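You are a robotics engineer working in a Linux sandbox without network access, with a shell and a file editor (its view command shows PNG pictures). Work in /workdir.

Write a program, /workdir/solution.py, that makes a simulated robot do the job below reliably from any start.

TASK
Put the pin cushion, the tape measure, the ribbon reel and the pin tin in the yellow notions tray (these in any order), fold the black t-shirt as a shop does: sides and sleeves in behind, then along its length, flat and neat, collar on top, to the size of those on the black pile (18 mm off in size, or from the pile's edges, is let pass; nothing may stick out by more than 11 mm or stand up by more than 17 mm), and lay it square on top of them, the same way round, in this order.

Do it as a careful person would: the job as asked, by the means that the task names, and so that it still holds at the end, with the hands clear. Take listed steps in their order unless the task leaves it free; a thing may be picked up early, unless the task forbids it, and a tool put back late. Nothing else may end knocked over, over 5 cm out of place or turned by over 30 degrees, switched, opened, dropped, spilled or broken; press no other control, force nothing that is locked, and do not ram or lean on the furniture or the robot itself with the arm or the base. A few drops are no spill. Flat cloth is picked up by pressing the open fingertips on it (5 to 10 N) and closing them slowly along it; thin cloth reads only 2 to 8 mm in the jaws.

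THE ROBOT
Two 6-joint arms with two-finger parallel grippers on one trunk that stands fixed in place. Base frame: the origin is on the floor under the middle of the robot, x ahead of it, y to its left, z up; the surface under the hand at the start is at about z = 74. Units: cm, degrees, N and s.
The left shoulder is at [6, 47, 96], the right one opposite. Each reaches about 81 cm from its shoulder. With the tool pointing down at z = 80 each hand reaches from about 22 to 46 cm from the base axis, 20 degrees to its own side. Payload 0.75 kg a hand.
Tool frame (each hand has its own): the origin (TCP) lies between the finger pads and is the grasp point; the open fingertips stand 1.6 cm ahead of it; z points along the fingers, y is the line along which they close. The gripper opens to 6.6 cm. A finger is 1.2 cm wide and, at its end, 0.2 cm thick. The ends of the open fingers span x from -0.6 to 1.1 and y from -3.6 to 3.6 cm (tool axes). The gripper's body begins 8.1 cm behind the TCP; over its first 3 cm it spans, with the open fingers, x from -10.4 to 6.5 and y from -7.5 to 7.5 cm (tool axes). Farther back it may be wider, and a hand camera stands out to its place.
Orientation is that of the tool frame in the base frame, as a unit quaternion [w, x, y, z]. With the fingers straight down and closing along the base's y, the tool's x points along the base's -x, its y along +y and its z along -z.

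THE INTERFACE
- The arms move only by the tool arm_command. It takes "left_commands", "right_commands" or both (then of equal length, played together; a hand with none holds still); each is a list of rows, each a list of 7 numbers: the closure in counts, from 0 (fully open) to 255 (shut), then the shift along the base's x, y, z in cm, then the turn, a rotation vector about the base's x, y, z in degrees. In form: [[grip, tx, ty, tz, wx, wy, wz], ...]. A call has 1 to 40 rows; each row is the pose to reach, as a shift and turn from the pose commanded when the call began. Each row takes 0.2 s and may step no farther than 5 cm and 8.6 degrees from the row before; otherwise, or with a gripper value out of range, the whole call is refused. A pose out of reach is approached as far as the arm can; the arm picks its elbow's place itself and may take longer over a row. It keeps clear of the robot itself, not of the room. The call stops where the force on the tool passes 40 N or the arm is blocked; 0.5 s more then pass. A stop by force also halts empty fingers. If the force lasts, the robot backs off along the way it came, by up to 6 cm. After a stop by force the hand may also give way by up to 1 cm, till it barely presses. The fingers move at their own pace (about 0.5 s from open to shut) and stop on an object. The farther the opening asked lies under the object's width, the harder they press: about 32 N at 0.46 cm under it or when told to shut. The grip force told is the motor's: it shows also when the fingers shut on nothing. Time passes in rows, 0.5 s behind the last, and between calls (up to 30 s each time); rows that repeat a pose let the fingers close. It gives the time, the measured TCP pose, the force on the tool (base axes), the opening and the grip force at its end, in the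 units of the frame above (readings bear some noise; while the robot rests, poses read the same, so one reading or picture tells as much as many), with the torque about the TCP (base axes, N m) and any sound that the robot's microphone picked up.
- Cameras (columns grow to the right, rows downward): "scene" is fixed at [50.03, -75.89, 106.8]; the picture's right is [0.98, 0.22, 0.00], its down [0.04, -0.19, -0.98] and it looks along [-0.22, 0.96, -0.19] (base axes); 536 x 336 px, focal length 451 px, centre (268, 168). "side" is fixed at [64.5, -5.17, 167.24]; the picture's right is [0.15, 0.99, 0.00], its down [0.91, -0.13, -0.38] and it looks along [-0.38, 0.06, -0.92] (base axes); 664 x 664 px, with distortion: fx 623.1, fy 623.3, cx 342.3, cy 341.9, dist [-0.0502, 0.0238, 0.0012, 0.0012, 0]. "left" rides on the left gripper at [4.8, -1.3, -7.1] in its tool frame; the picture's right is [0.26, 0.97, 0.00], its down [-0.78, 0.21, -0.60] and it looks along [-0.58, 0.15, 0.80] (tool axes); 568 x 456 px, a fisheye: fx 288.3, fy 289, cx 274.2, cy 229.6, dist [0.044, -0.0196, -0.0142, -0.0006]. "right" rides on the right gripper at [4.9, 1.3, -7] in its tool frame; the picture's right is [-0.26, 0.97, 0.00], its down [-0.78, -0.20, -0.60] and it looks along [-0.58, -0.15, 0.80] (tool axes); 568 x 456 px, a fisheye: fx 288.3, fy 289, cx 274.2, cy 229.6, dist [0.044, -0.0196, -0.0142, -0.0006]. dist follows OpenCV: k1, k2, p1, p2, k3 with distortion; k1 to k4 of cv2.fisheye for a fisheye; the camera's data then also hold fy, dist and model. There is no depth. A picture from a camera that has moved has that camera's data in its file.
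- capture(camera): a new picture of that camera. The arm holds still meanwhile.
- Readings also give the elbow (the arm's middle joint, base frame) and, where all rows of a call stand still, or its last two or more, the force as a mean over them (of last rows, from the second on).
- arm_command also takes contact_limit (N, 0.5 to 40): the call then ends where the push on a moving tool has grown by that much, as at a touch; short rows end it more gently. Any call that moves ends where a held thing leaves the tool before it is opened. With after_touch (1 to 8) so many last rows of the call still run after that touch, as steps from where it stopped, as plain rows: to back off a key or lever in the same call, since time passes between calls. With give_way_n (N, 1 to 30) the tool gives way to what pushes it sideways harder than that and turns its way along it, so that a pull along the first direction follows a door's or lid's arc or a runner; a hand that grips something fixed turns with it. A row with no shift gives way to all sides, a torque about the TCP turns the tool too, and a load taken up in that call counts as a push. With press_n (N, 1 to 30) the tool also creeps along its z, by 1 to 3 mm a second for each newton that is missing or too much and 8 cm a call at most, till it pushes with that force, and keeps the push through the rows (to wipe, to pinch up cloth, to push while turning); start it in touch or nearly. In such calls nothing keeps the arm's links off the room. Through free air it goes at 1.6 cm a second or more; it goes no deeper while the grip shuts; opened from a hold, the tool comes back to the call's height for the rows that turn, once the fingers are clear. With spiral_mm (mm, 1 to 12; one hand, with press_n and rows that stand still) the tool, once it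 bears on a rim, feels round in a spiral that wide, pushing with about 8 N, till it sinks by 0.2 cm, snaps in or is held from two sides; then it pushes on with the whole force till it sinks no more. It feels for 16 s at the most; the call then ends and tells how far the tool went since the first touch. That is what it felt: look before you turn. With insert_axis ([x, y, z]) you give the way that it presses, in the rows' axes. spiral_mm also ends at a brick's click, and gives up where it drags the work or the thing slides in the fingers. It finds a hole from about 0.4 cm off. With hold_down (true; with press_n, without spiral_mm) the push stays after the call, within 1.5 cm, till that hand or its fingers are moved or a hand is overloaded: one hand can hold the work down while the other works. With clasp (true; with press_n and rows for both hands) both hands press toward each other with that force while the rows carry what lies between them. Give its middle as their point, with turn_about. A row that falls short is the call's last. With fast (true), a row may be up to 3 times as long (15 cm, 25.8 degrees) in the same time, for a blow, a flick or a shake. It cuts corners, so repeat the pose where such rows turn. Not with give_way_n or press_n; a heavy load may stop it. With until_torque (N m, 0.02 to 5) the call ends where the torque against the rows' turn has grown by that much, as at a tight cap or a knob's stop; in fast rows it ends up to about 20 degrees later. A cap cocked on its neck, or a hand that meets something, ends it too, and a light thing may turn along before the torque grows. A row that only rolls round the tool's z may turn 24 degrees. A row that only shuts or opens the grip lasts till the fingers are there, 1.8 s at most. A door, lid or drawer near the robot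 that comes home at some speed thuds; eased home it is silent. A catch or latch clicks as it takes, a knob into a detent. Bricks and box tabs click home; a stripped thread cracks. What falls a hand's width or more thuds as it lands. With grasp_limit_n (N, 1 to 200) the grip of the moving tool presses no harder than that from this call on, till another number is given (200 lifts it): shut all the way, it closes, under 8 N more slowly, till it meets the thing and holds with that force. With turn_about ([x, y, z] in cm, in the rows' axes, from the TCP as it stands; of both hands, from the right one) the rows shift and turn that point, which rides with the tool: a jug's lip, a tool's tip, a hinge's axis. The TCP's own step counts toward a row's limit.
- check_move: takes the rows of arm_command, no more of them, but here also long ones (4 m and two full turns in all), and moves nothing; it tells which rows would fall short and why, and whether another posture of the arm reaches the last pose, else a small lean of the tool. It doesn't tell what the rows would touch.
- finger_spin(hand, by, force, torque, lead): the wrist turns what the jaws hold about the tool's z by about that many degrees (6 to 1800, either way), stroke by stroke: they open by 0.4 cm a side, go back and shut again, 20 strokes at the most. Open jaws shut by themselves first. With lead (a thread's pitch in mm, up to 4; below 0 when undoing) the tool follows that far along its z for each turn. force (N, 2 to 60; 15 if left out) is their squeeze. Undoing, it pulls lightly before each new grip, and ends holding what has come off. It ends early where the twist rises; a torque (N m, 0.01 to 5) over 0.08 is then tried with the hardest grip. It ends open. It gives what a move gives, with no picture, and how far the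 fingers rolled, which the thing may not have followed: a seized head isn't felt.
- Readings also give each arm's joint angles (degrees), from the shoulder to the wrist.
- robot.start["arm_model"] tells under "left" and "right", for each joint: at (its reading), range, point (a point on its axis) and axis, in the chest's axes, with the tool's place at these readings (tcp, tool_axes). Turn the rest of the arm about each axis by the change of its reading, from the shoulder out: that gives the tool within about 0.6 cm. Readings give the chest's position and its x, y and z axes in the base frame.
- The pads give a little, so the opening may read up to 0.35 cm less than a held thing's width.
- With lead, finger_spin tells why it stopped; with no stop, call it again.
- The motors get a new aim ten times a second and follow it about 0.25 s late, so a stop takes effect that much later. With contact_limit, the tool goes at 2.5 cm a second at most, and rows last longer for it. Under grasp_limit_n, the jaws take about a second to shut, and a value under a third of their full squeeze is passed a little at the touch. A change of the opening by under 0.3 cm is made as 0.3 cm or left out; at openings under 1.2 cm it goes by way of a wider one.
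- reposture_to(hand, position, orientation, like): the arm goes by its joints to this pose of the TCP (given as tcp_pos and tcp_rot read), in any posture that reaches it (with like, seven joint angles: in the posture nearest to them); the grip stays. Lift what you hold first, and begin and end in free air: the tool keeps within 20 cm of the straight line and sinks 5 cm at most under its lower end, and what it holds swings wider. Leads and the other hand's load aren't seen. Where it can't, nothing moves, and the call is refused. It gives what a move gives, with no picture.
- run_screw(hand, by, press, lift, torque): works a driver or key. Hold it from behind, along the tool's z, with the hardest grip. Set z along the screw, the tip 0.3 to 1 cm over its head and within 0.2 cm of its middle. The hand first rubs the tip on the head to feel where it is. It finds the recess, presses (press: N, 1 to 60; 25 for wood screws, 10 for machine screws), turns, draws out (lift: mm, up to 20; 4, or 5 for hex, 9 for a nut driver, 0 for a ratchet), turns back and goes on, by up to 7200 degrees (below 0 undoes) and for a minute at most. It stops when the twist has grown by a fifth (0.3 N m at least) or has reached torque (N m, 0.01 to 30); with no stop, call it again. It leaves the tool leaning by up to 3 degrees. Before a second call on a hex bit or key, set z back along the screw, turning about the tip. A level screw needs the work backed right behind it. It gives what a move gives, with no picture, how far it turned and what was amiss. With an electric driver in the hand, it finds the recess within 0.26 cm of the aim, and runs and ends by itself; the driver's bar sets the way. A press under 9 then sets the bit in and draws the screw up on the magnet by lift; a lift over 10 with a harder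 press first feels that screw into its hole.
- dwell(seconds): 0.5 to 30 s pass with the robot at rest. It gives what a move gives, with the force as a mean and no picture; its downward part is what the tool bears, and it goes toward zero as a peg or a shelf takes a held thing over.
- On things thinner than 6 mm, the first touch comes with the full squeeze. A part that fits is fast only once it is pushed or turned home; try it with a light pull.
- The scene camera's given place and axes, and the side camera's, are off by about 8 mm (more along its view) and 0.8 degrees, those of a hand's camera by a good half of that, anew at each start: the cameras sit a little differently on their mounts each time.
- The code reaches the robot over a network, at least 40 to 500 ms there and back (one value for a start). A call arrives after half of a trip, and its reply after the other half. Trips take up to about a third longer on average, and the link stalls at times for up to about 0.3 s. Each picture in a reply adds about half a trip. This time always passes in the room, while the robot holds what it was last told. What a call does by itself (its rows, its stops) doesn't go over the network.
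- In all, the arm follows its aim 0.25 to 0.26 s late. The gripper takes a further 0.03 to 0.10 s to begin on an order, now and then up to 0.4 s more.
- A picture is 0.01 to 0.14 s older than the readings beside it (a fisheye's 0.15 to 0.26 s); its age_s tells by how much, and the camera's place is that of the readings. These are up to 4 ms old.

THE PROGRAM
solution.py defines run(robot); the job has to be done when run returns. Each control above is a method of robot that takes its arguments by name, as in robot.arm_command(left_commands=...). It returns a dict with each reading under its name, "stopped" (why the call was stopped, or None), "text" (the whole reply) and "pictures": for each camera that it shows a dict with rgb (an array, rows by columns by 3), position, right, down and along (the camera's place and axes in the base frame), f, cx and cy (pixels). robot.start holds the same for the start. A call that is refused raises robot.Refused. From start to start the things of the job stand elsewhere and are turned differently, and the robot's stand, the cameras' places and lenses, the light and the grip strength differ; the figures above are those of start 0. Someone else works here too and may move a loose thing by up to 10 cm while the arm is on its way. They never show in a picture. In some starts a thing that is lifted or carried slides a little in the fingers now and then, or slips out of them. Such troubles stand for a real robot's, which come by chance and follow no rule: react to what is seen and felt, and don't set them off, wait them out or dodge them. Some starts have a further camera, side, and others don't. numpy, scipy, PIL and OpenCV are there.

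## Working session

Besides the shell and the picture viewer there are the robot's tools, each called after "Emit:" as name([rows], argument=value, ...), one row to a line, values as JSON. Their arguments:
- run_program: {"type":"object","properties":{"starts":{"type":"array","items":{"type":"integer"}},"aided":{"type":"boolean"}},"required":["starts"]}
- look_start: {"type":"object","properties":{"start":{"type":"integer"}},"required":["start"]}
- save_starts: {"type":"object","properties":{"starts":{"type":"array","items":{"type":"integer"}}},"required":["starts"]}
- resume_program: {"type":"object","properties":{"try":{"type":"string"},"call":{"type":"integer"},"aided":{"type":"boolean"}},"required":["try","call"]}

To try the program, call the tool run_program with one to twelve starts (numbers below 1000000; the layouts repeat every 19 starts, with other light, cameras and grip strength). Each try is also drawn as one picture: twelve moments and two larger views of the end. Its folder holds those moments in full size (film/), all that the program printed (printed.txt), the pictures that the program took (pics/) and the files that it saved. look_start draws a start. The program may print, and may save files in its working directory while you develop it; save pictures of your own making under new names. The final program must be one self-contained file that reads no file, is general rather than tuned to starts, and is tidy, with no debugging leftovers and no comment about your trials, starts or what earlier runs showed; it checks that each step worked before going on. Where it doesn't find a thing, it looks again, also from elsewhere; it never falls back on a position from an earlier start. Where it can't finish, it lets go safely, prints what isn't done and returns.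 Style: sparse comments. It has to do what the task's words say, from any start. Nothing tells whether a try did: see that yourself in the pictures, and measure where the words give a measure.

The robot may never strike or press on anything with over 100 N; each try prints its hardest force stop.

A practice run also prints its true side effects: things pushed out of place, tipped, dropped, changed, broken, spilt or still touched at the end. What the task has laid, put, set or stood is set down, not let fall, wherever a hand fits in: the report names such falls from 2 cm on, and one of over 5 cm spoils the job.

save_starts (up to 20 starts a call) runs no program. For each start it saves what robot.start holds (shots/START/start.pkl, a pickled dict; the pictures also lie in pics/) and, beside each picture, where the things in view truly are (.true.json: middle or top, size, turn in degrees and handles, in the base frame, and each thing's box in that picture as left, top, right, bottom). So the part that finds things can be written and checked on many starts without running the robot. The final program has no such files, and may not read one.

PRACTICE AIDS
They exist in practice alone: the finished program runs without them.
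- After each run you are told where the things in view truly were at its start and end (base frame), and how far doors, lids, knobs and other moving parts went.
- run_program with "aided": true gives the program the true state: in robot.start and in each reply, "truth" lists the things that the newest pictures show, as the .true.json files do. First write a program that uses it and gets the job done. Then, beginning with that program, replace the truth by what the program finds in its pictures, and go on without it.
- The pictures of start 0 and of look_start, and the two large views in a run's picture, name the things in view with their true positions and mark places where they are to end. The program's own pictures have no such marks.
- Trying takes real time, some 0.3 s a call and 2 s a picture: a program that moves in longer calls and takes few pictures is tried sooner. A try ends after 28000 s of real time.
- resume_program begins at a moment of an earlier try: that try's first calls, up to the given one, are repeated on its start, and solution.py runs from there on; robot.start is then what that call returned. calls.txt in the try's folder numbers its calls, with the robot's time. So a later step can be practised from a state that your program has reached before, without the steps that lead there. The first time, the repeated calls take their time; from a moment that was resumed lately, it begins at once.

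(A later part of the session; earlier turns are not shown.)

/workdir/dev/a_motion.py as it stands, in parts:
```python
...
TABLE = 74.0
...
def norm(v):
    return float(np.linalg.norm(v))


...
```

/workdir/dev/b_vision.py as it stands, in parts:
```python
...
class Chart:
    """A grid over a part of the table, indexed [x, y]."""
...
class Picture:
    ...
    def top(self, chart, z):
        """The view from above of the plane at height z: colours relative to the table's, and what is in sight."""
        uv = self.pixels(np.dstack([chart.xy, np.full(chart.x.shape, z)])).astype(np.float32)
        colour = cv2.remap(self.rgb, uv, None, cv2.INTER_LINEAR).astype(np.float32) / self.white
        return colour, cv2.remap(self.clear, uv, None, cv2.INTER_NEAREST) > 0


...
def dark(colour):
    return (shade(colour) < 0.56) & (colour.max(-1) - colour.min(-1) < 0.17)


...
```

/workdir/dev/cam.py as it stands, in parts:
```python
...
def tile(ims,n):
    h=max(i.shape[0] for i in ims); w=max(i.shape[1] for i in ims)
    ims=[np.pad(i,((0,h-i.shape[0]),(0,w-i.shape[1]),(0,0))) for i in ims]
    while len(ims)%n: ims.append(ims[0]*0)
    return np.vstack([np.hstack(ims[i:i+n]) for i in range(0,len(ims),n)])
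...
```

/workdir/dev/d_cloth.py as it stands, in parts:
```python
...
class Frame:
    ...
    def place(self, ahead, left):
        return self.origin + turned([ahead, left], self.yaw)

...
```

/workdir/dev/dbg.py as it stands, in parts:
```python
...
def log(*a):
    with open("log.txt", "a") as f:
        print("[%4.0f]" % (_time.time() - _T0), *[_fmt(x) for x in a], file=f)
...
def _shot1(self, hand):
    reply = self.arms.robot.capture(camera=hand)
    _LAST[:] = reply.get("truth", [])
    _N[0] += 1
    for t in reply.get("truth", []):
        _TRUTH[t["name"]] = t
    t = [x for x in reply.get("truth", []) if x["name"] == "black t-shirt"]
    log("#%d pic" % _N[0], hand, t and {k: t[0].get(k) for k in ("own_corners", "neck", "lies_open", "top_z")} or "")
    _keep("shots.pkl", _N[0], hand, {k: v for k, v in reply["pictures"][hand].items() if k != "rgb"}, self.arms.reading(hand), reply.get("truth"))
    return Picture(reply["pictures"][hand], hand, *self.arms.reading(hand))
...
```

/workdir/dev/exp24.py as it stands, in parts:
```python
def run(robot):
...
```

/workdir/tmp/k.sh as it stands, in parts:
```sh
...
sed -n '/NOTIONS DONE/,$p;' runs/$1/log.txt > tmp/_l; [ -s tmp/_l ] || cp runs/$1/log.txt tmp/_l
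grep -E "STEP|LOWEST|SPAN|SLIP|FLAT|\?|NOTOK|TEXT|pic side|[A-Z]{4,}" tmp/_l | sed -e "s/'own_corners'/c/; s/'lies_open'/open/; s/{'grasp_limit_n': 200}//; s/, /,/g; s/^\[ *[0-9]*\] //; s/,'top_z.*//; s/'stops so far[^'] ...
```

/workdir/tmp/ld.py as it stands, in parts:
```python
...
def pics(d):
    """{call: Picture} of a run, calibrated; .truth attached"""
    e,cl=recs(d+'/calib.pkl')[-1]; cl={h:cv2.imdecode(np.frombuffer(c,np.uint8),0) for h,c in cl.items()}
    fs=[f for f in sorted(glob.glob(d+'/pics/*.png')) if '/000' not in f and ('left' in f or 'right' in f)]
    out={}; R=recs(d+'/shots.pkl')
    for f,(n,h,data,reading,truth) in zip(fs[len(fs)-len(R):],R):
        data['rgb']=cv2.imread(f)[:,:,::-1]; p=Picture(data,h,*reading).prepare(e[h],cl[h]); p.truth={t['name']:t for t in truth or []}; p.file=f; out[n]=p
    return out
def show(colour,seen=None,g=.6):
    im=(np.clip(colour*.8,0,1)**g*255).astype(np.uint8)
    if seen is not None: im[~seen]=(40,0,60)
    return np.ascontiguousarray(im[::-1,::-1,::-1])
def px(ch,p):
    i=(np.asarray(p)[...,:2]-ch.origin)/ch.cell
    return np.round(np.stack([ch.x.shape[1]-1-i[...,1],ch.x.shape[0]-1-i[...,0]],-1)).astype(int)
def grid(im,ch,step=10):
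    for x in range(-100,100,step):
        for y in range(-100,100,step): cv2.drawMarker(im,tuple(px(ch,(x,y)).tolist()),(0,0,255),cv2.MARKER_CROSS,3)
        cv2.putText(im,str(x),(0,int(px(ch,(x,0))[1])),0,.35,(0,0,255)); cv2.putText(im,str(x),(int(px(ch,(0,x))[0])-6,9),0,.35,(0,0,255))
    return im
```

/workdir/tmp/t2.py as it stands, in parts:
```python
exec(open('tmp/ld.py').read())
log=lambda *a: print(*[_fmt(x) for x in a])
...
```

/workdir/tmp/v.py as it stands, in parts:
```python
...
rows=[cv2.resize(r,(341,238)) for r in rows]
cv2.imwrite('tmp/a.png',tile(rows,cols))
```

Emit:
run_program(starts=[0,1,4,5,6,8,15,16], aided=true)

```text
start 0: the program ran to its end; ended at 373 s after 177 calls; force stops 0; side effects: none; picture: runs/034_start0/film.png
truly, at the start (base frame, cm): pin cushion middle [36.3, 24.5, 75.6], turned -104.0 degrees; yellow notions tray top [52.1, 22.6, 74.4], turned 93.0 degrees; tape measure middle [40.9, 1.6, 75.0], turned 3.0 degrees; ribbon reel middle [35.2, 12.5, 75.1], turned 147.0 degrees; pin tin middle [33.7, 4.4, 75.0], turned -103.0 degrees; black t-shirt middle [47.1, -18.7, 77.0], its own corners (two of the hem, then the upper outer ends) [[39.0, -18.8, 74.2], [46.7, -21.8, 74.4], [48.2, -27.3, 74.1], [39.4, -11.6, 74.1]], the middle of its top edge [57.3, -18.5, 74.9], 18% lying open; notions tray middle [52.1, 22.6, 75.5], turned -87.0 degrees
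truly, at the end (base frame, cm): pin cushion middle [68.5, 36.6, 76.0], turned -47.0 degrees; yellow notions tray top [64.6, 39.8, 74.4], turned 90.0 degrees; tape measure middle [68.2, 43.6, 75.4], turned 53.0 degrees; ribbon reel middle [61.7, 36.6, 75.5], turned -173.0 degrees; pin tin middle [61.4, 43.4, 75.4], turned -94.0 degrees; black t-shirt middle [38.0, -2.1, 75.8], its own corners (two of the hem, then the upper outer ends) [[24.9, 3.1, 74.2], [23.5, -0.9, 75.2], [42.9, -6.5, 74.9], [48.4, -5.1, 74.8]], the middle of its top edge [55.2, -1.7, 74.2], 31% lying open
flat 6

start 1: the program ran to its end; ended at 443 s after 182 calls; force stops 0; side effects: none; picture: runs/034_start1/film.png
truly, at the start (base frame, cm): pin cushion middle [52.1, 26.9, 75.6], turned -74.0 degrees; yellow notions tray top [65.8, 16.6, 74.4], turned 86.0 degrees; tape measure middle [50.6, 7.1, 75.0], turned -40.0 degrees; ribbon reel middle [36.3, 27.0, 75.1], turned -54.0 degrees; pin tin middle [30.4, 12.7, 75.0], turned -86.0 degrees; black t-shirt middle [47.7, -14.0, 77.0], its own corners (two of the hem, then the upper outer ends) [[40.9, -9.6, 74.2], [45.7, -16.4, 74.4], [43.8, -21.8, 74.1], [45.3, -3.8, 74.1]], the middle of its top edge [56.2, -19.5, 74.9], 18% lying open
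truly, at the end (base frame, cm): pin cushion middle [68.2, 36.6, 76.0], turned -59.0 degrees; yellow notions tray top [64.5, 39.9, 74.4], turned 89.0 degrees; tape measure middle [68.3, 43.6, 75.4], turned -1.0 degrees; ribbon reel middle [61.6, 36.5, 75.5], turned -31.0 degrees; pin tin middle [61.5, 43.4, 75.4], turned -4.0 degrees; black t-shirt middle [50.3, 0.0, 74.4], its own corners (two of the hem, then the upper outer ends) [[25.2, -17.0, 75.1], [24.5, 17.6, 74.2], [63.1, 25.5, 75.2], [65.8, -19.0, 76.5]], the middle of its top edge [71.8, -0.2, 75.0], 94% lying open

start 4: the program ran to its end; ended at 320 s after 183 calls; force stops 0; side effects: none; picture: runs/034_start4/film.png
truly, at the start (base frame, cm): pin cushion middle [43.3, 22.3, 75.6], turned -124.0 degrees; yellow notions tray top [62.5, 7.5, 74.4], turned 89.0 degrees; tape measure middle [36.3, 7.7, 75.0], turned -33.0 degrees; ribbon reel middle [34.8, 20.1, 75.1], turned -114.0 degrees; pin tin middle [47.8, 2.2, 75.0], turned -110.0 degrees; black t-shirt middle [52.1, -31.8, 77.0], its own corners (two of the hem, then the upper outer ends) [[44.0, -32.1, 74.2], [51.8, -34.9, 74.4], [53.3, -40.4, 74.1], [44.2, -24.8, 74.1]], the middle of its top edge [62.3, -31.4, 74.9], 18% lying open; notions tray middle [62.5, 7.5, 75.5], turned -91.0 degrees
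truly, at the end (base frame, cm): pin cushion middle [68.5, 36.3, 76.0], turned -99.0 degrees; yellow notions tray top [64.3, 39.4, 74.4], turned 91.0 degrees; tape measure middle [68.1, 43.2, 75.4], turned 16.0 degrees; ribbon reel middle [61.8, 36.1, 75.5], turned -82.0 degrees; pin tin middle [61.3, 43.2, 75.4], turned -94.0 degrees; black t-shirt middle [50.3, -1.4, 75.2], its own corners (two of the hem, then the upper outer ends) [[64.7, -5.0, 74.3], [63.9, 4.7, 74.2], [49.6, -4.5, 75.8], [49.6, 2.2, 75.1]], the middle of its top edge [60.8, 0.3, 74.2], 29% lying open
flat 4

start 5: the program ran to its end; ended at 408 s after 186 calls; force stops 0; side effects: none; picture: runs/034_start5/film.png
truly, at the start (base frame, cm): pin cushion middle [45.0, 22.1, 75.6], turned -80.0 degrees; yellow notions tray top [63.4, 12.6, 74.4], turned 55.0 degrees; tape measure middle [39.1, 6.8, 75.0], turned -4.0 degrees; ribbon reel middle [46.8, 8.5, 75.1], turned -94.0 degrees; pin tin middle [33.8, 14.9, 75.0], turned -98.0 degrees; black t-shirt middle [63.2, -24.0, 77.0], its own corners (two of the hem, then the upper outer ends) [[55.1, -24.2, 74.2], [62.9, -27.1, 74.4], [64.4, -32.6, 74.1], [55.4, -17.0, 74.1]], the middle of its top edge [73.4, -23.6, 74.9], 18% lying open
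truly, at the end (base frame, cm): pin cushion middle [68.0, 36.9, 76.0], turned -68.0 degrees; yellow notions tray top [64.3, 40.0, 74.4], turned 90.0 degrees; tape measure middle [68.1, 44.1, 75.4], turned 43.0 degrees; ribbon reel middle [61.6, 36.9, 75.5], turned -61.0 degrees; pin tin middle [61.6, 44.1, 75.4], turned -95.0 degrees; black t-shirt middle [48.8, 1.1, 74.1], its own corners (two of the hem, then the upper outer ends) [[26.1, -15.6, 69.3], [27.4, 17.8, 68.7], [62.0, 25.1, 75.2], [61.0, -16.1, 75.7]], the middle of its top edge [70.9, 1.4, 74.6], 86% lying open

start 6: the program ran to its end; ended at 399 s after 232 calls; force stops 4, the hardest at 43 N; side effects: none; picture: runs/034_start6/film.png
truly, at the start (base frame, cm): pin cushion middle [48.7, 32.9, 75.6], turned -174.0 degrees; yellow notions tray top [64.9, 28.1, 74.4], turned 121.0 degrees; tape measure middle [41.5, 11.0, 75.0], turned -36.0 degrees; ribbon reel middle [31.2, 25.5, 75.1], turned -104.0 degrees; pin tin middle [32.5, 14.0, 75.0], turned -56.0 degrees; black t-shirt middle [56.0, -20.3, 77.0], its own corners (two of the hem, then the upper outer ends) [[47.9, -19.8, 74.2], [55.4, -23.4, 74.4], [56.3, -29.0, 74.1], [48.9, -12.6, 74.1]], the middle of its top edge [66.2, -21.0, 74.9], 18% lying open; notions tray middle [64.9, 28.1, 75.5], turned -59.0 degrees
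truly, at the end (base frame, cm): pin cushion middle [67.0, 36.5, 76.0], turned -166.0 degrees; yellow notions tray top [63.4, 39.9, 74.4], turned 89.0 degrees; tape measure middle [67.1, 43.5, 75.4], turned 5.0 degrees; ribbon reel middle [60.9, 36.5, 75.5], turned -74.0 degrees; pin tin middle [60.5, 43.3, 75.4], turned -3.0 degrees; black t-shirt middle [51.5, -3.3, 75.2], its own corners (two of the hem, then the upper outer ends) [[63.0, -17.7, 74.2], [61.3, 3.5, 74.8], [53.6, -6.9, 75.4], [49.1, -7.3, 76.5]], the middle of its top edge [63.0, -2.0, 74.2], 30% lying open
flat 9

start 8: the program ran to its end; ended at 327 s after 195 calls; force stops 0; side effects: none; picture: runs/034_start8/film.png
truly, at the start (base frame, cm): pin cushion middle [44.6, 26.8, 75.6], turned -107.0 degrees; yellow notions tray top [62.7, 12.9, 74.4], turned 95.0 degrees; tape measure middle [45.6, 9.7, 75.0], turned -17.0 degrees; ribbon reel middle [42.0, 18.3, 75.1], turned 62.0 degrees; pin tin middle [42.6, 0.4, 75.0], turned -133.0 degrees; black t-shirt middle [57.2, -29.6, 77.0], its own corners (two of the hem, then the upper outer ends) [[49.5, -27.4, 74.2], [56.0, -32.5, 74.4], [55.8, -38.2, 74.1], [52.0, -20.5, 74.1]], the middle of its top edge [67.1, -32.4, 74.9], 18% lying open; notions tray middle [62.7, 12.9, 75.5], turned -85.0 degrees
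truly, at the end (base frame, cm): pin cushion middle [67.6, 37.7, 76.0], turned -88.0 degrees; yellow notions tray top [63.6, 40.9, 74.4], turned 91.0 degrees; tape measure middle [67.0, 44.6, 75.4], turned 24.0 degrees; ribbon reel middle [60.5, 37.6, 75.5], turned 90.0 degrees; pin tin middle [60.9, 44.4, 75.4], turned -93.0 degrees; black t-shirt middle [51.2, 1.2, 75.2], its own corners (two of the hem, then the upper outer ends) [[61.9, -2.2, 74.4], [64.0, 4.2, 74.1], [52.4, -0.6, 75.6], [50.8, 4.9, 75.7]], the middle of its top edge [62.8, 1.1, 74.2], 26% lying open
flat 4

start 15: the program ran to its end; ended at 375 s after 177 calls; force stops 0; side effects: none; picture: runs/034_start15/film.png
truly, at the start (base frame, cm): pin cushion middle [33.7, 22.6, 75.6], turned -94.0 degrees; yellow notions tray top [61.4, 16.3, 74.4], turned 113.0 degrees; tape measure middle [41.5, 24.4, 75.0], turned -9.0 degrees; ribbon reel middle [45.3, 38.1, 75.1], turned -70.0 degrees; pin tin middle [36.1, 15.4, 75.0], turned 12.0 degrees; black t-shirt middle [54.7, -13.5, 77.0], its own corners (two of the hem, then the upper outer ends) [[47.1, -11.1, 74.2], [53.5, -16.3, 74.4], [53.1, -22.0, 74.1], [49.6, -4.3, 74.1]], the middle of its top edge [64.5, -16.5, 74.9], 18% lying open; notions tray middle [61.4, 16.3, 75.5], turned -67.0 degrees
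truly, at the end (base frame, cm): pin cushion middle [66.7, 36.8, 76.0], turned -62.0 degrees; yellow notions tray top [63.1, 39.7, 74.4], turned 91.0 degrees; tape measure middle [66.9, 43.7, 75.4], turned 20.0 degrees; ribbon reel middle [60.2, 36.4, 75.5], turned -68.0 degrees; pin tin middle [60.3, 43.4, 75.4], turned 87.0 degrees; black t-shirt middle [41.1, -2.8, 73.6], its own corners (two of the hem, then the upper outer ends) [[64.7, -22.4, 75.0], [66.4, 12.3, 74.2], [30.3, 24.4, 75.2], [27.1, -27.3, 71.1]], the middle of its top edge [28.1, -1.0, 65.0], 81% lying open

start 16: the program ran to its end; ended at 466 s after 190 calls; force stops 0; side effects: none; picture: runs/034_start16/film.png
truly, at the start (base frame, cm): pin cushion middle [51.0, 27.4, 75.6], turned -80.0 degrees; yellow notions tray top [68.5, 17.7, 74.4], turned 123.0 degrees; tape measure middle [45.3, 17.7, 75.0], turned -6.0 degrees; ribbon reel middle [40.3, 31.6, 75.1], turned -85.0 degrees; pin tin middle [47.5, 10.4, 75.0], turned -79.0 degrees; black t-shirt middle [57.8, -22.8, 77.0], its own corners (two of the hem, then the upper outer ends) [[50.5, -19.6, 74.2], [56.3, -25.5, 74.4], [55.3, -31.1, 74.1], [53.7, -13.2, 74.1]], the middle of its top edge [67.2, -26.8, 74.9], 18% lying open
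truly, at the end (base frame, cm): pin cushion middle [66.7, 37.1, 76.0], turned -66.0 degrees; yellow notions tray top [62.8, 40.4, 74.4], turned 90.0 degrees; tape measure middle [66.5, 44.2, 75.4], turned 27.0 degrees; ribbon reel middle [60.3, 36.9, 75.5], turned -71.0 degrees; pin tin middle [59.6, 43.8, 75.4], turned -3.0 degrees; black t-shirt middle [48.5, 1.3, 74.9], its own corners (two of the hem, then the upper outer ends) [[36.4, 25.1, 74.2], [57.3, 5.6, 74.1], [36.7, -26.2, 75.7], [64.6, 13.8, 74.8]], the middle of its top edge [59.9, -12.5, 74.9], 58% lying open
```

```bash
cd /workdir; cat > tmp/q.py <<'E'
"""q.py run... : one line per step"""
import sys,re,ast,glob
for d in [x for a in sys.argv[1:] for x in sorted(glob.glob('runs/'+a+'*'))]:
    L=open(d+'/log.txt').read().split('\n'); out=[]; cur=None
    near=[l for l in L if '] table' in l]
    for l in L:
        l=l[7:].strip()
        if l.startswith('STEP'): cur=[]; out.append(cur)
        if cur is None: continue
        if l.startswith('SPAN'): cur.append('%d'%float(l.split()[1]))
        elif l.startswith('SLIP'): cur.append('SLIP')
        elif l.startswith('FLAT'): cur.append('FLAT')
        elif 'NOTOK' in l: cur.append('!'+l.split()[0])
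        elif l.startswith('flat?'):
            m=re.findall(r'-?\d+\.\d+',l); cur.append('f%.1f/p%d'%(float(m[4]),float(m[6])))
        elif l.startswith('hem?'):
            m=re.findall(r'-?\d+\.\d+',l); cur.append('h%.0f/%.2f/%.1f'%tuple(map(float,m[-3:])) if abs(float(m[-3])-17)<3.5 and float(m[-1])<.4 else '')
        elif l.startswith('diagonal?'):
            m=re.findall(r'-?\d+\.\d+',l); cur.append('d%.0f,%.0f'%tuple(map(float,m[-2:])))
    print(d[5:],near and near[0].split()[3 if near[0][1]==' ' else 2],L[-2][:6],' | '.join(' '.join(x for x in c if x) for c in out))
E
python tmp/q.py 034
```

```text
034_start0 18.5 [1593] f14.1/p0 d15,-7 | 40 48 | f10.7/p0 h17/1.00/0.0 | f12.4/p0 h17/1.00/0.0 SLIP | f12.5/p0 h17/1.00/0.0 SLIP | f12.4/p0 h17/1.00/0.0 | f0.6/p0 FLAT f3.0/p0 !#167 !#170 SLIP | !#171 !#171 SLIP | !#172 !#172 SLIP | !#173 !#173 SLIP !#174 !#174
034_start1 23.0 [2246] f13.8/p0 d12,3 | 40 48 | f11.7/p0 d22,4 | f13.2/p0 h20/1.00/0.4 | 40 50 | f13.6/p0 d24,4 | f11.4/p0 | 48 | f13.9/p0 d34,10 | f10.8/p0 h16/1.00/0.0
034_start15 29.5 [2115] f11.6/p0 d14,-8 | 40 47 | f13.6/p0 d25,-4 | f3.9/p0 | 39 51 | f13.5/p0 d25,-4 | f4.8/p0 | 49 | f12.5/p0 d22,3 | 48
034_start16 34.0 [2287] f13.3/p0 d12,4 | 38 46 50 | f11.9/p0 h17/1.00/0.0 | f12.9/p0 h17/1.00/0.0 | f13.0/p0 d37,6 | 47 | f13.0/p0 d29,3 | 45 48 | f14.0/p0 h19/0.99/0.2 d30,0 | 46 50
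034_start4 29.0 [1526] f12.9/p0 d13,-9 | 40 49 | f13.5/p0 d34,-10 | f4.7/p0 h16/1.00/0.0 | f0.5/p0 FLAT f0.5/p0
034_start5 28.75 [2045] f12.9/p0 d17,-9 | 43 48 | f13.6/p20 d34,-9 !#117 !#117 | f4.5/p0 h17/1.00/0.0 SLIP | f4.6/p0 h17/1.00/0.0 | f0.6/p44 | 38 52 | f13.2/p0 d27,-6 | f4.2/p0 h17/1.00/0.0 | f5.0/p0 h17/1.00/0.0
034_start6 24.0 [2015] f13.4/p0 d15,-8 | !#92 38 47 | f13.3/p0 h16/0.96/0.3 d25,-5 !#107 !#107 | f11.9/p0 | 39 50 | f13.2/p0 d25,-7 !#138 !#138 !#139 !#139 | f8.6/p3 h17/1.00/0.0 | f5.9/p4 h17/1.00/0.0 SLIP | f5.9/p4 h16/1.00/0.0 | f0.7/p0 FLAT f0.6/p0
034_start8 29.0 [1559] f11.8/p0 d12,3 !#101 | 37 49 | f13.5/p0 d27,-14 !#122 !#122 | f4.5/p0 h17/1.00/0.0 | f0.8/p0 FLAT f0.6/p0
```

```bash
cd /workdir; cat > tmp/h.py <<'E'
"""h.py run[:call|:all|:a-b]... : merged hand-camera top views of surveys (left+right picture pairs)"""
exec(open('tmp/ld.py').read())
ims=[]
box=[float(v) for v in os.environ.get('B','17 77 -32 32').split()]
ch=Chart(*box,(box[1]-box[0])/float(os.environ.get('H',420)))
for a in sys.argv[1:]:
    d,_,n=a.partition(':'); P=pics('runs/'+d)
    pairs=[k for k in sorted(P) if k>30 and P[k].hand=='right' and k-1 in P and P[k-1].hand=='left' and P[k].place[2]>TABLE+30]
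    if n=='all': pairs=pairs[1:]
    elif '-' in n: pairs=[k for k in pairs if int(n.split('-')[0])<=k<=int(n.split('-')[1])]
    else: pairs=[k for k in pairs if k<=int(n or 9999)][-1:]
    for k1 in pairs:
        ks=[k1-1,k1]
        views=[P[k].top(ch,TABLE+.3) for k in ks]
        w=[s*1.0/(1+np.linalg.norm(ch.xy-P[k].place[:2],axis=-1))**6*(1+1e4*~dark(c)) for k,(c,s) in zip(ks,views)]
        c=np.where((w[0]>w[1])[...,None],views[0][0],views[1][0])
        im=show(c*1.6,views[0][1]|views[-1][1],.8)
        if ch.x.shape[0]>280: grid(im,ch)
        t=P[k1].truth.get('black t-shirt')
        if t and 'own_corners' in t:
            for i,q in enumerate(t['own_corners']+[t['neck']]): cv2.putText(im,'0123N'[i],tuple((px(ch,q)+[-4,4]).tolist()),0,.42,(0,160,0) if i in (0,3) else (255,0,200),1)
        cv2.putText(im,'%s:%d'%(d[9:],k1),(20,22),0,.45,(255,0,0)); ims.append(im)
cv2.imwrite('tmp/a.png',tile(ims,int(os.environ.get('C',3))))
E
H=200 C=7 python tmp/h.py 034_start1:all 034_start15:all 034_start16:all 034_start6:1-190
```

```text
(no output)
```

View /workdir/tmp/a.png

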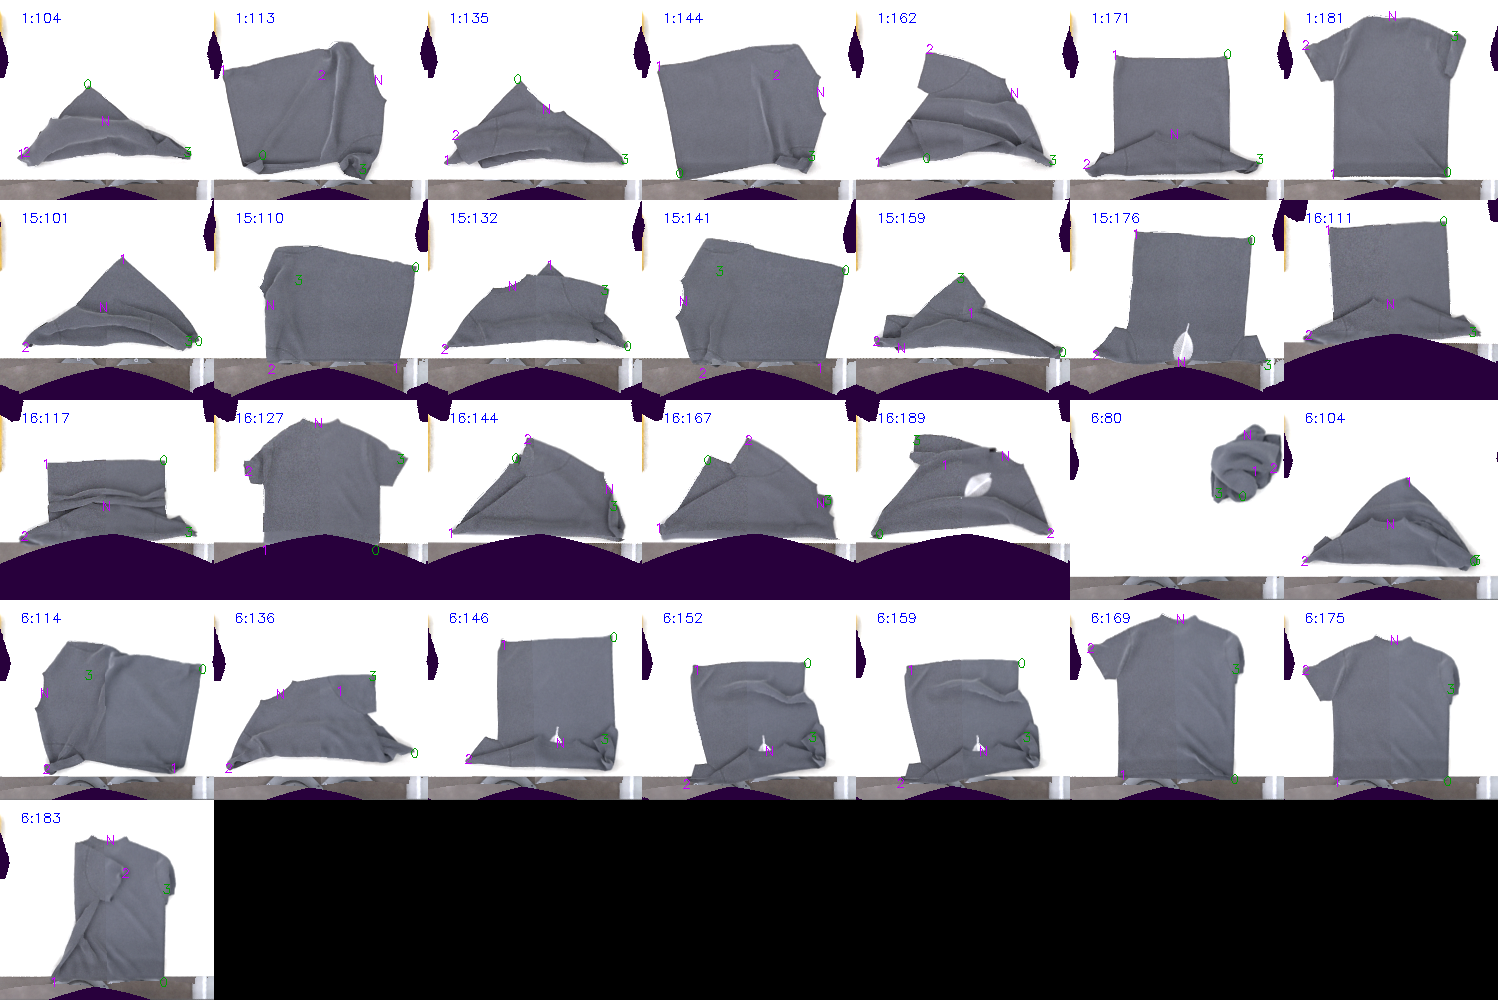

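```bash
cd /workdir; f() { sed -n "/$2/,/$3/p" runs/$1/log.txt | grep -v 'pic [rs]\|flat?\|diag\|112.0\]' | sed -e "s/'own_corners'/c/; s/{'grasp_limit_n': 200}//; s/, /,/g; s/^\[ *[0-9]*\] //; s/,\[[^]]*\],\[[^]]*\]\],'neck.*//" | cut -c1-${4:-120}; }; f 034_start0 "STEP 3" "STEP 6" | grep -v 'w [34]\.' | head -27; f 034_start5 "STEP 3" "STEP 4"; grep -A6 '#16[67] ' runs/034_start0/log.txt | cut -c1-260 | head -8; grep -h "SIDES\|HEM \|STRIP\|COLLAR\|BUNDLE" runs/034_start{0,4,8,6}/log.txt | sed 's/, /,/g' | cut -c8-230
```

```text
STEP 3
#107 pic left {c: [[58.1,-17.3,74.2],[57.6,17.1,75.2]
hem? [58.4,16.7] [58.1,-17.2] 16.95 1.0 0.0
#110 t=232.6 l 15 to [57.9,16.0,74.1] tilt 17 err [0.2,-0.1,0.6] F [-1,1,4] w 2.66   
#110 t=232.6 r 15 to [57.6,-16.5,74.0] tilt 14 err [0.2,-0.0,0.5] F [2,0,1] w 2.55   
#111 t=234.5 l 5 to [57.2,16.0,74.1] tilt 17 err [0.4,-0.1,0.7] F [8,-3,2] w 0.0   
#111 t=234.5 r 5 to [57.0,-16.5,74.0] tilt 14 err [0.3,-0.0,0.3] F [6,3,-1] w 0.17   
SLIP a corner of the shirt could not be pinched
STEP 4
#114 pic left {c: [[58.5,-17.4,74.2],[57.1,17.3,74.7]
hem? [57.8,16.7] [57.8,-17.2] 16.95 1.0 0.0
#117 t=245.6 l 15 to [57.3,16.0,74.0] tilt 15 err [0.2,-0.1,0.7] F [-4,3,6] w 2.62   
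#117 t=245.6 r 15 to [57.3,-16.5,74.0] tilt 11 err [0.1,0.0,0.4] F [0,1,2] w 2.55   
#118 t=247.5 l 5 to [56.7,16.0,74.0] tilt 15 err [0.3,-0.1,0.7] F [-1,0,1] w 0.0   
#118 t=247.5 r 5 to [56.7,-16.5,74.0] tilt 11 err [0.4,-0.0,0.3] F [6,2,-1] w 0.17   
SLIP a corner of the shirt could not be pinched
STEP 5
#121 pic left {c: [[58.3,-17.5,74.2],[57.6,17.4,74.9]
hem? [57.8,16.7] [57.8,-17.2] 16.95 1.0 0.0
#124 t=258.4 l 15 to [57.3,16.0,74.0] tilt 15 err [-0.0,-0.1,0.6] F [-4,3,7] w 2.59   
#124 t=258.4 r 15 to [57.3,-16.5,74.0] tilt 11 err [0.2,0.0,0.3] F [-2,0,0] w 2.62   
#125 t=260.3 l 5 to [56.7,16.0,74.0] tilt 15 err [0.4,-0.1,0.6] F [6,-3,0] w 0.24   
#125 t=260.3 r 5 to [56.7,-16.5,74.0] tilt 11 err [0.4,-0.0,0.3] F [6,3,-1] w 0.17   
#126 t=261.8 l 3 to [56.7,16.0,84.0] tilt 15 err [0.2,-0.1,-0.2] F [1,0,-2] w 0.24   
#126 t=261.8 r 3 to [56.7,-16.5,84.0] tilt 11 err [0.3,-0.1,-0.1] F [0,0,-2] w 0.17   
#127 t=265.0 l 11 to [48.0,16.6,125.0] tilt 59 err [0.1,0.1,0.2] F [1,-1,-1] w 0.21   
#127 t=265.0 r 11 to [48.0,-16.6,125.0] tilt 59 err [0.0,0.1,0.3] F [0,2,-2] w 0.17   
STEP 3
#123 pic left {c: [[60.3,16.1,74.2],[60.9,-18.7,74.5]
hem? [60.25,15.8] [60.55,-18.1] 16.95 1.0 0.0
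#126 t=246.7 l 15 to [59.8,15.0,74.2] tilt 23 err [0.3,0.2,0.3] F [-2,1,2] w 2.64   
#126 t=246.7 r 15 to [60.1,-17.3,74.1] tilt 17 err [-0.2,-0.3,0.4] F [-5,-2,3] w 2.61   
#127 t=248.4 l 5 to [59.1,14.9,74.2] tilt 23 err [0.4,0.2,0.1] F [6,-3,0] w 0.0   
#127 t=248.4 r 5 to [59.4,-17.2,74.1] tilt 17 err [0.3,-0.3,0.5] F [7,3,0] w 0.39   
#128 t=250.4 l 3 to [59.1,14.9,81.2] tilt 23 err [0.2,0.2,-0.4] F [0,0,-2] w 3.99   
#128 t=250.4 r 3 to [59.4,-17.2,81.1] tilt 17 err [-0.1,-0.4,0.0] F [0,1,-2] w 3.99   
SLIP a corner of the shirt could not be pinched
STEP 4
[1436] #166 t=349.9 l 3 to [29.8, 3.3, 80.3] tilt 15 err [0.3, 0.1, 0.1] F [0, -1, -1] w 2.45   
[1440] #167 t=353.0 l 32 to [26.7, 14.7, 92.0] tilt 0 err [2.4, -8.7, -8.9] F [-2, 3, 0] w 3.36   NOTOK
[1440] TEXT ['left hand out of reach, approached as far as the arm can: row 11 (row 11: joint 6 at its end (1 is at the shoulder); short by 0.3 cm and 6.0 degrees)']
[1453] #168 t=358.1 r 21 to [29.7, -11.1, 73.8] tilt 0 err [0.3, 0.2, 0.7] F [-1, -1, 10] w 2.69   
[1478] #169 t=360.0 r 5 to [30.2, -10.6, 73.8] tilt 0 err [0.2, 0.2, 0.7] F [-2, -4, 10] w 0.53 {'grasp_limit_n': 200}  
[1512] #170 t=363.1 r 16 to [29.7, -2.7, 75.3] tilt 15 err [0.5, -3.2, 2.1] F [-2, -3, 2] w 0.28   NOTOK
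[1512] TEXT ['right hand out of reach, approached as far as the arm can: row 11 (row 11: the arm would meet the other arm; short by 0.7 cm and 7.0 degrees)']
[1512] SLIP the shirt slipped from the fingers
SIDES [[9.6,9.9,9.9,9.9,9.9,9.6,9.6,9.6,10.5],[18.0,21.3,20.7,19.8,18.6,17.4,17.4,17.4,17.4]] 1.25 1.55
SIDES [[10.2,10.5,10.8,10.5,10.5,10.5,10.2,9.9,10.8],[9.9,10.2,10.2,10.2,10.5,10.8,10.8,11.1,11.4]] 1.25 0.95
HEM 0.2 -47.65 0.35 0.05 0.05
SIDES [[10.2,10.2,10.2,10.2,10.2,10.2,9.9,9.6,10.8],[15.0,22.2,25.8,24.6,23.1,21.9,17.7,17.7,17.7]] 0.58 0.57
SIDES [[9.9,9.9,10.2,10.5,10.5,10.5,10.5,10.2,11.1],[9.9,9.9,9.9,9.9,9.9,10.2,9.9,9.9,10.8]] 0.28 0.57
HEM 0.95 -49.95 -1.3 -2.25 -1.95
STRIP [53.0,-0.43] 5.04 48.25 20.56 {'left': -23.28,'right': -23.4} [[9.8,9.9,10.2,10.5,10.6,10.7,10.4,10.5,10.5,10.3,10.0,9.7],[10.4,10.4,10.6,10.6,10.2,9.9,9.8,10.0,10.3,10.8,11.1,11.4]]
COLLAR end 36.96 36.16 -9.6 10.6 [59.98,0.69]
BUNDLE [52.38,-0.36] 6.33 25.45 20.85
SIDES [[10.0,10.0,10.0,10.0,10.0,10.0,10.0,10.0,10.0],[14.9,20.3,25.1,25.1,23.6,22.1,17.6,17.3,17.3]] 0.65 0.36
SIDES [[10.0,10.3,10.3,10.3,10.3,10.3,10.0,10.0,10.0],[9.2,9.5,9.5,9.8,9.8,9.8,10.1,10.1,10.4]] 0.05 0.06
HEM 0.2 -49.65 -0.25 -1.05 -1.35
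STRIP [53.75,0.29] -0.05 49.21 19.7 {'left': -24.31,'right': -24.29} [[9.7,10.0,10.3,10.3,10.0,9.7,9.7,9.7,10.0,9.9,9.6,9.9],[9.5,9.8,10.1,9.8,10.1,10.1,10.1,10.1,9.8,9.6,9.9,9.6]]
COLLAR end 38.4 37.4 -9.8 9.8 [61.4,0.28]
BUNDLE [52.68,0.56] -3.44 24.57 20.11
SIDES [[9.4,9.4,9.8,9.8,9.5,9.6,9.6,9.4,10.6],[15.5,19.4,20.5,20.8,20.5,18.6,17.7,17.6,17.6]] 0.74 0.29
SIDES [[9.1,9.1,9.5,9.5,9.5,9.6,9.6,9.4,10.6],[10.7,11.0,11.0,10.9,10.9,11.1,11.4,11.3,11.6]] 0.14 -0.01
HEM -0.7 -49.35 -1.6 -0.45 -0.75
STRIP [51.2,-1.23] 3.18 49.69 20.77 {'left': -24.56,'right': -24.85} [[9.7,10.0,10.5,10.4,10.3,10.5,10.5,10.7,10.6,10.5,10.5,10.4],[10.1,10.2,10.3,10.1,10.1,10.5,10.6,11.0,11.3,13.2,15.1,14.9]]
COLLAR end 39.05 37.65 -11.4 9.2 [61.65,-1.75]
BUNDLE [53.12,-3.02] 3.96 24.8 21.58
```

```bash
cd /workdir; B="20 88 -27 27" H=330 C=6 python tmp/h.py 034_start4:125-999 034_start8:137-999 034_start6:175-999 034_start0:130-999
```

```text
(no output)
```

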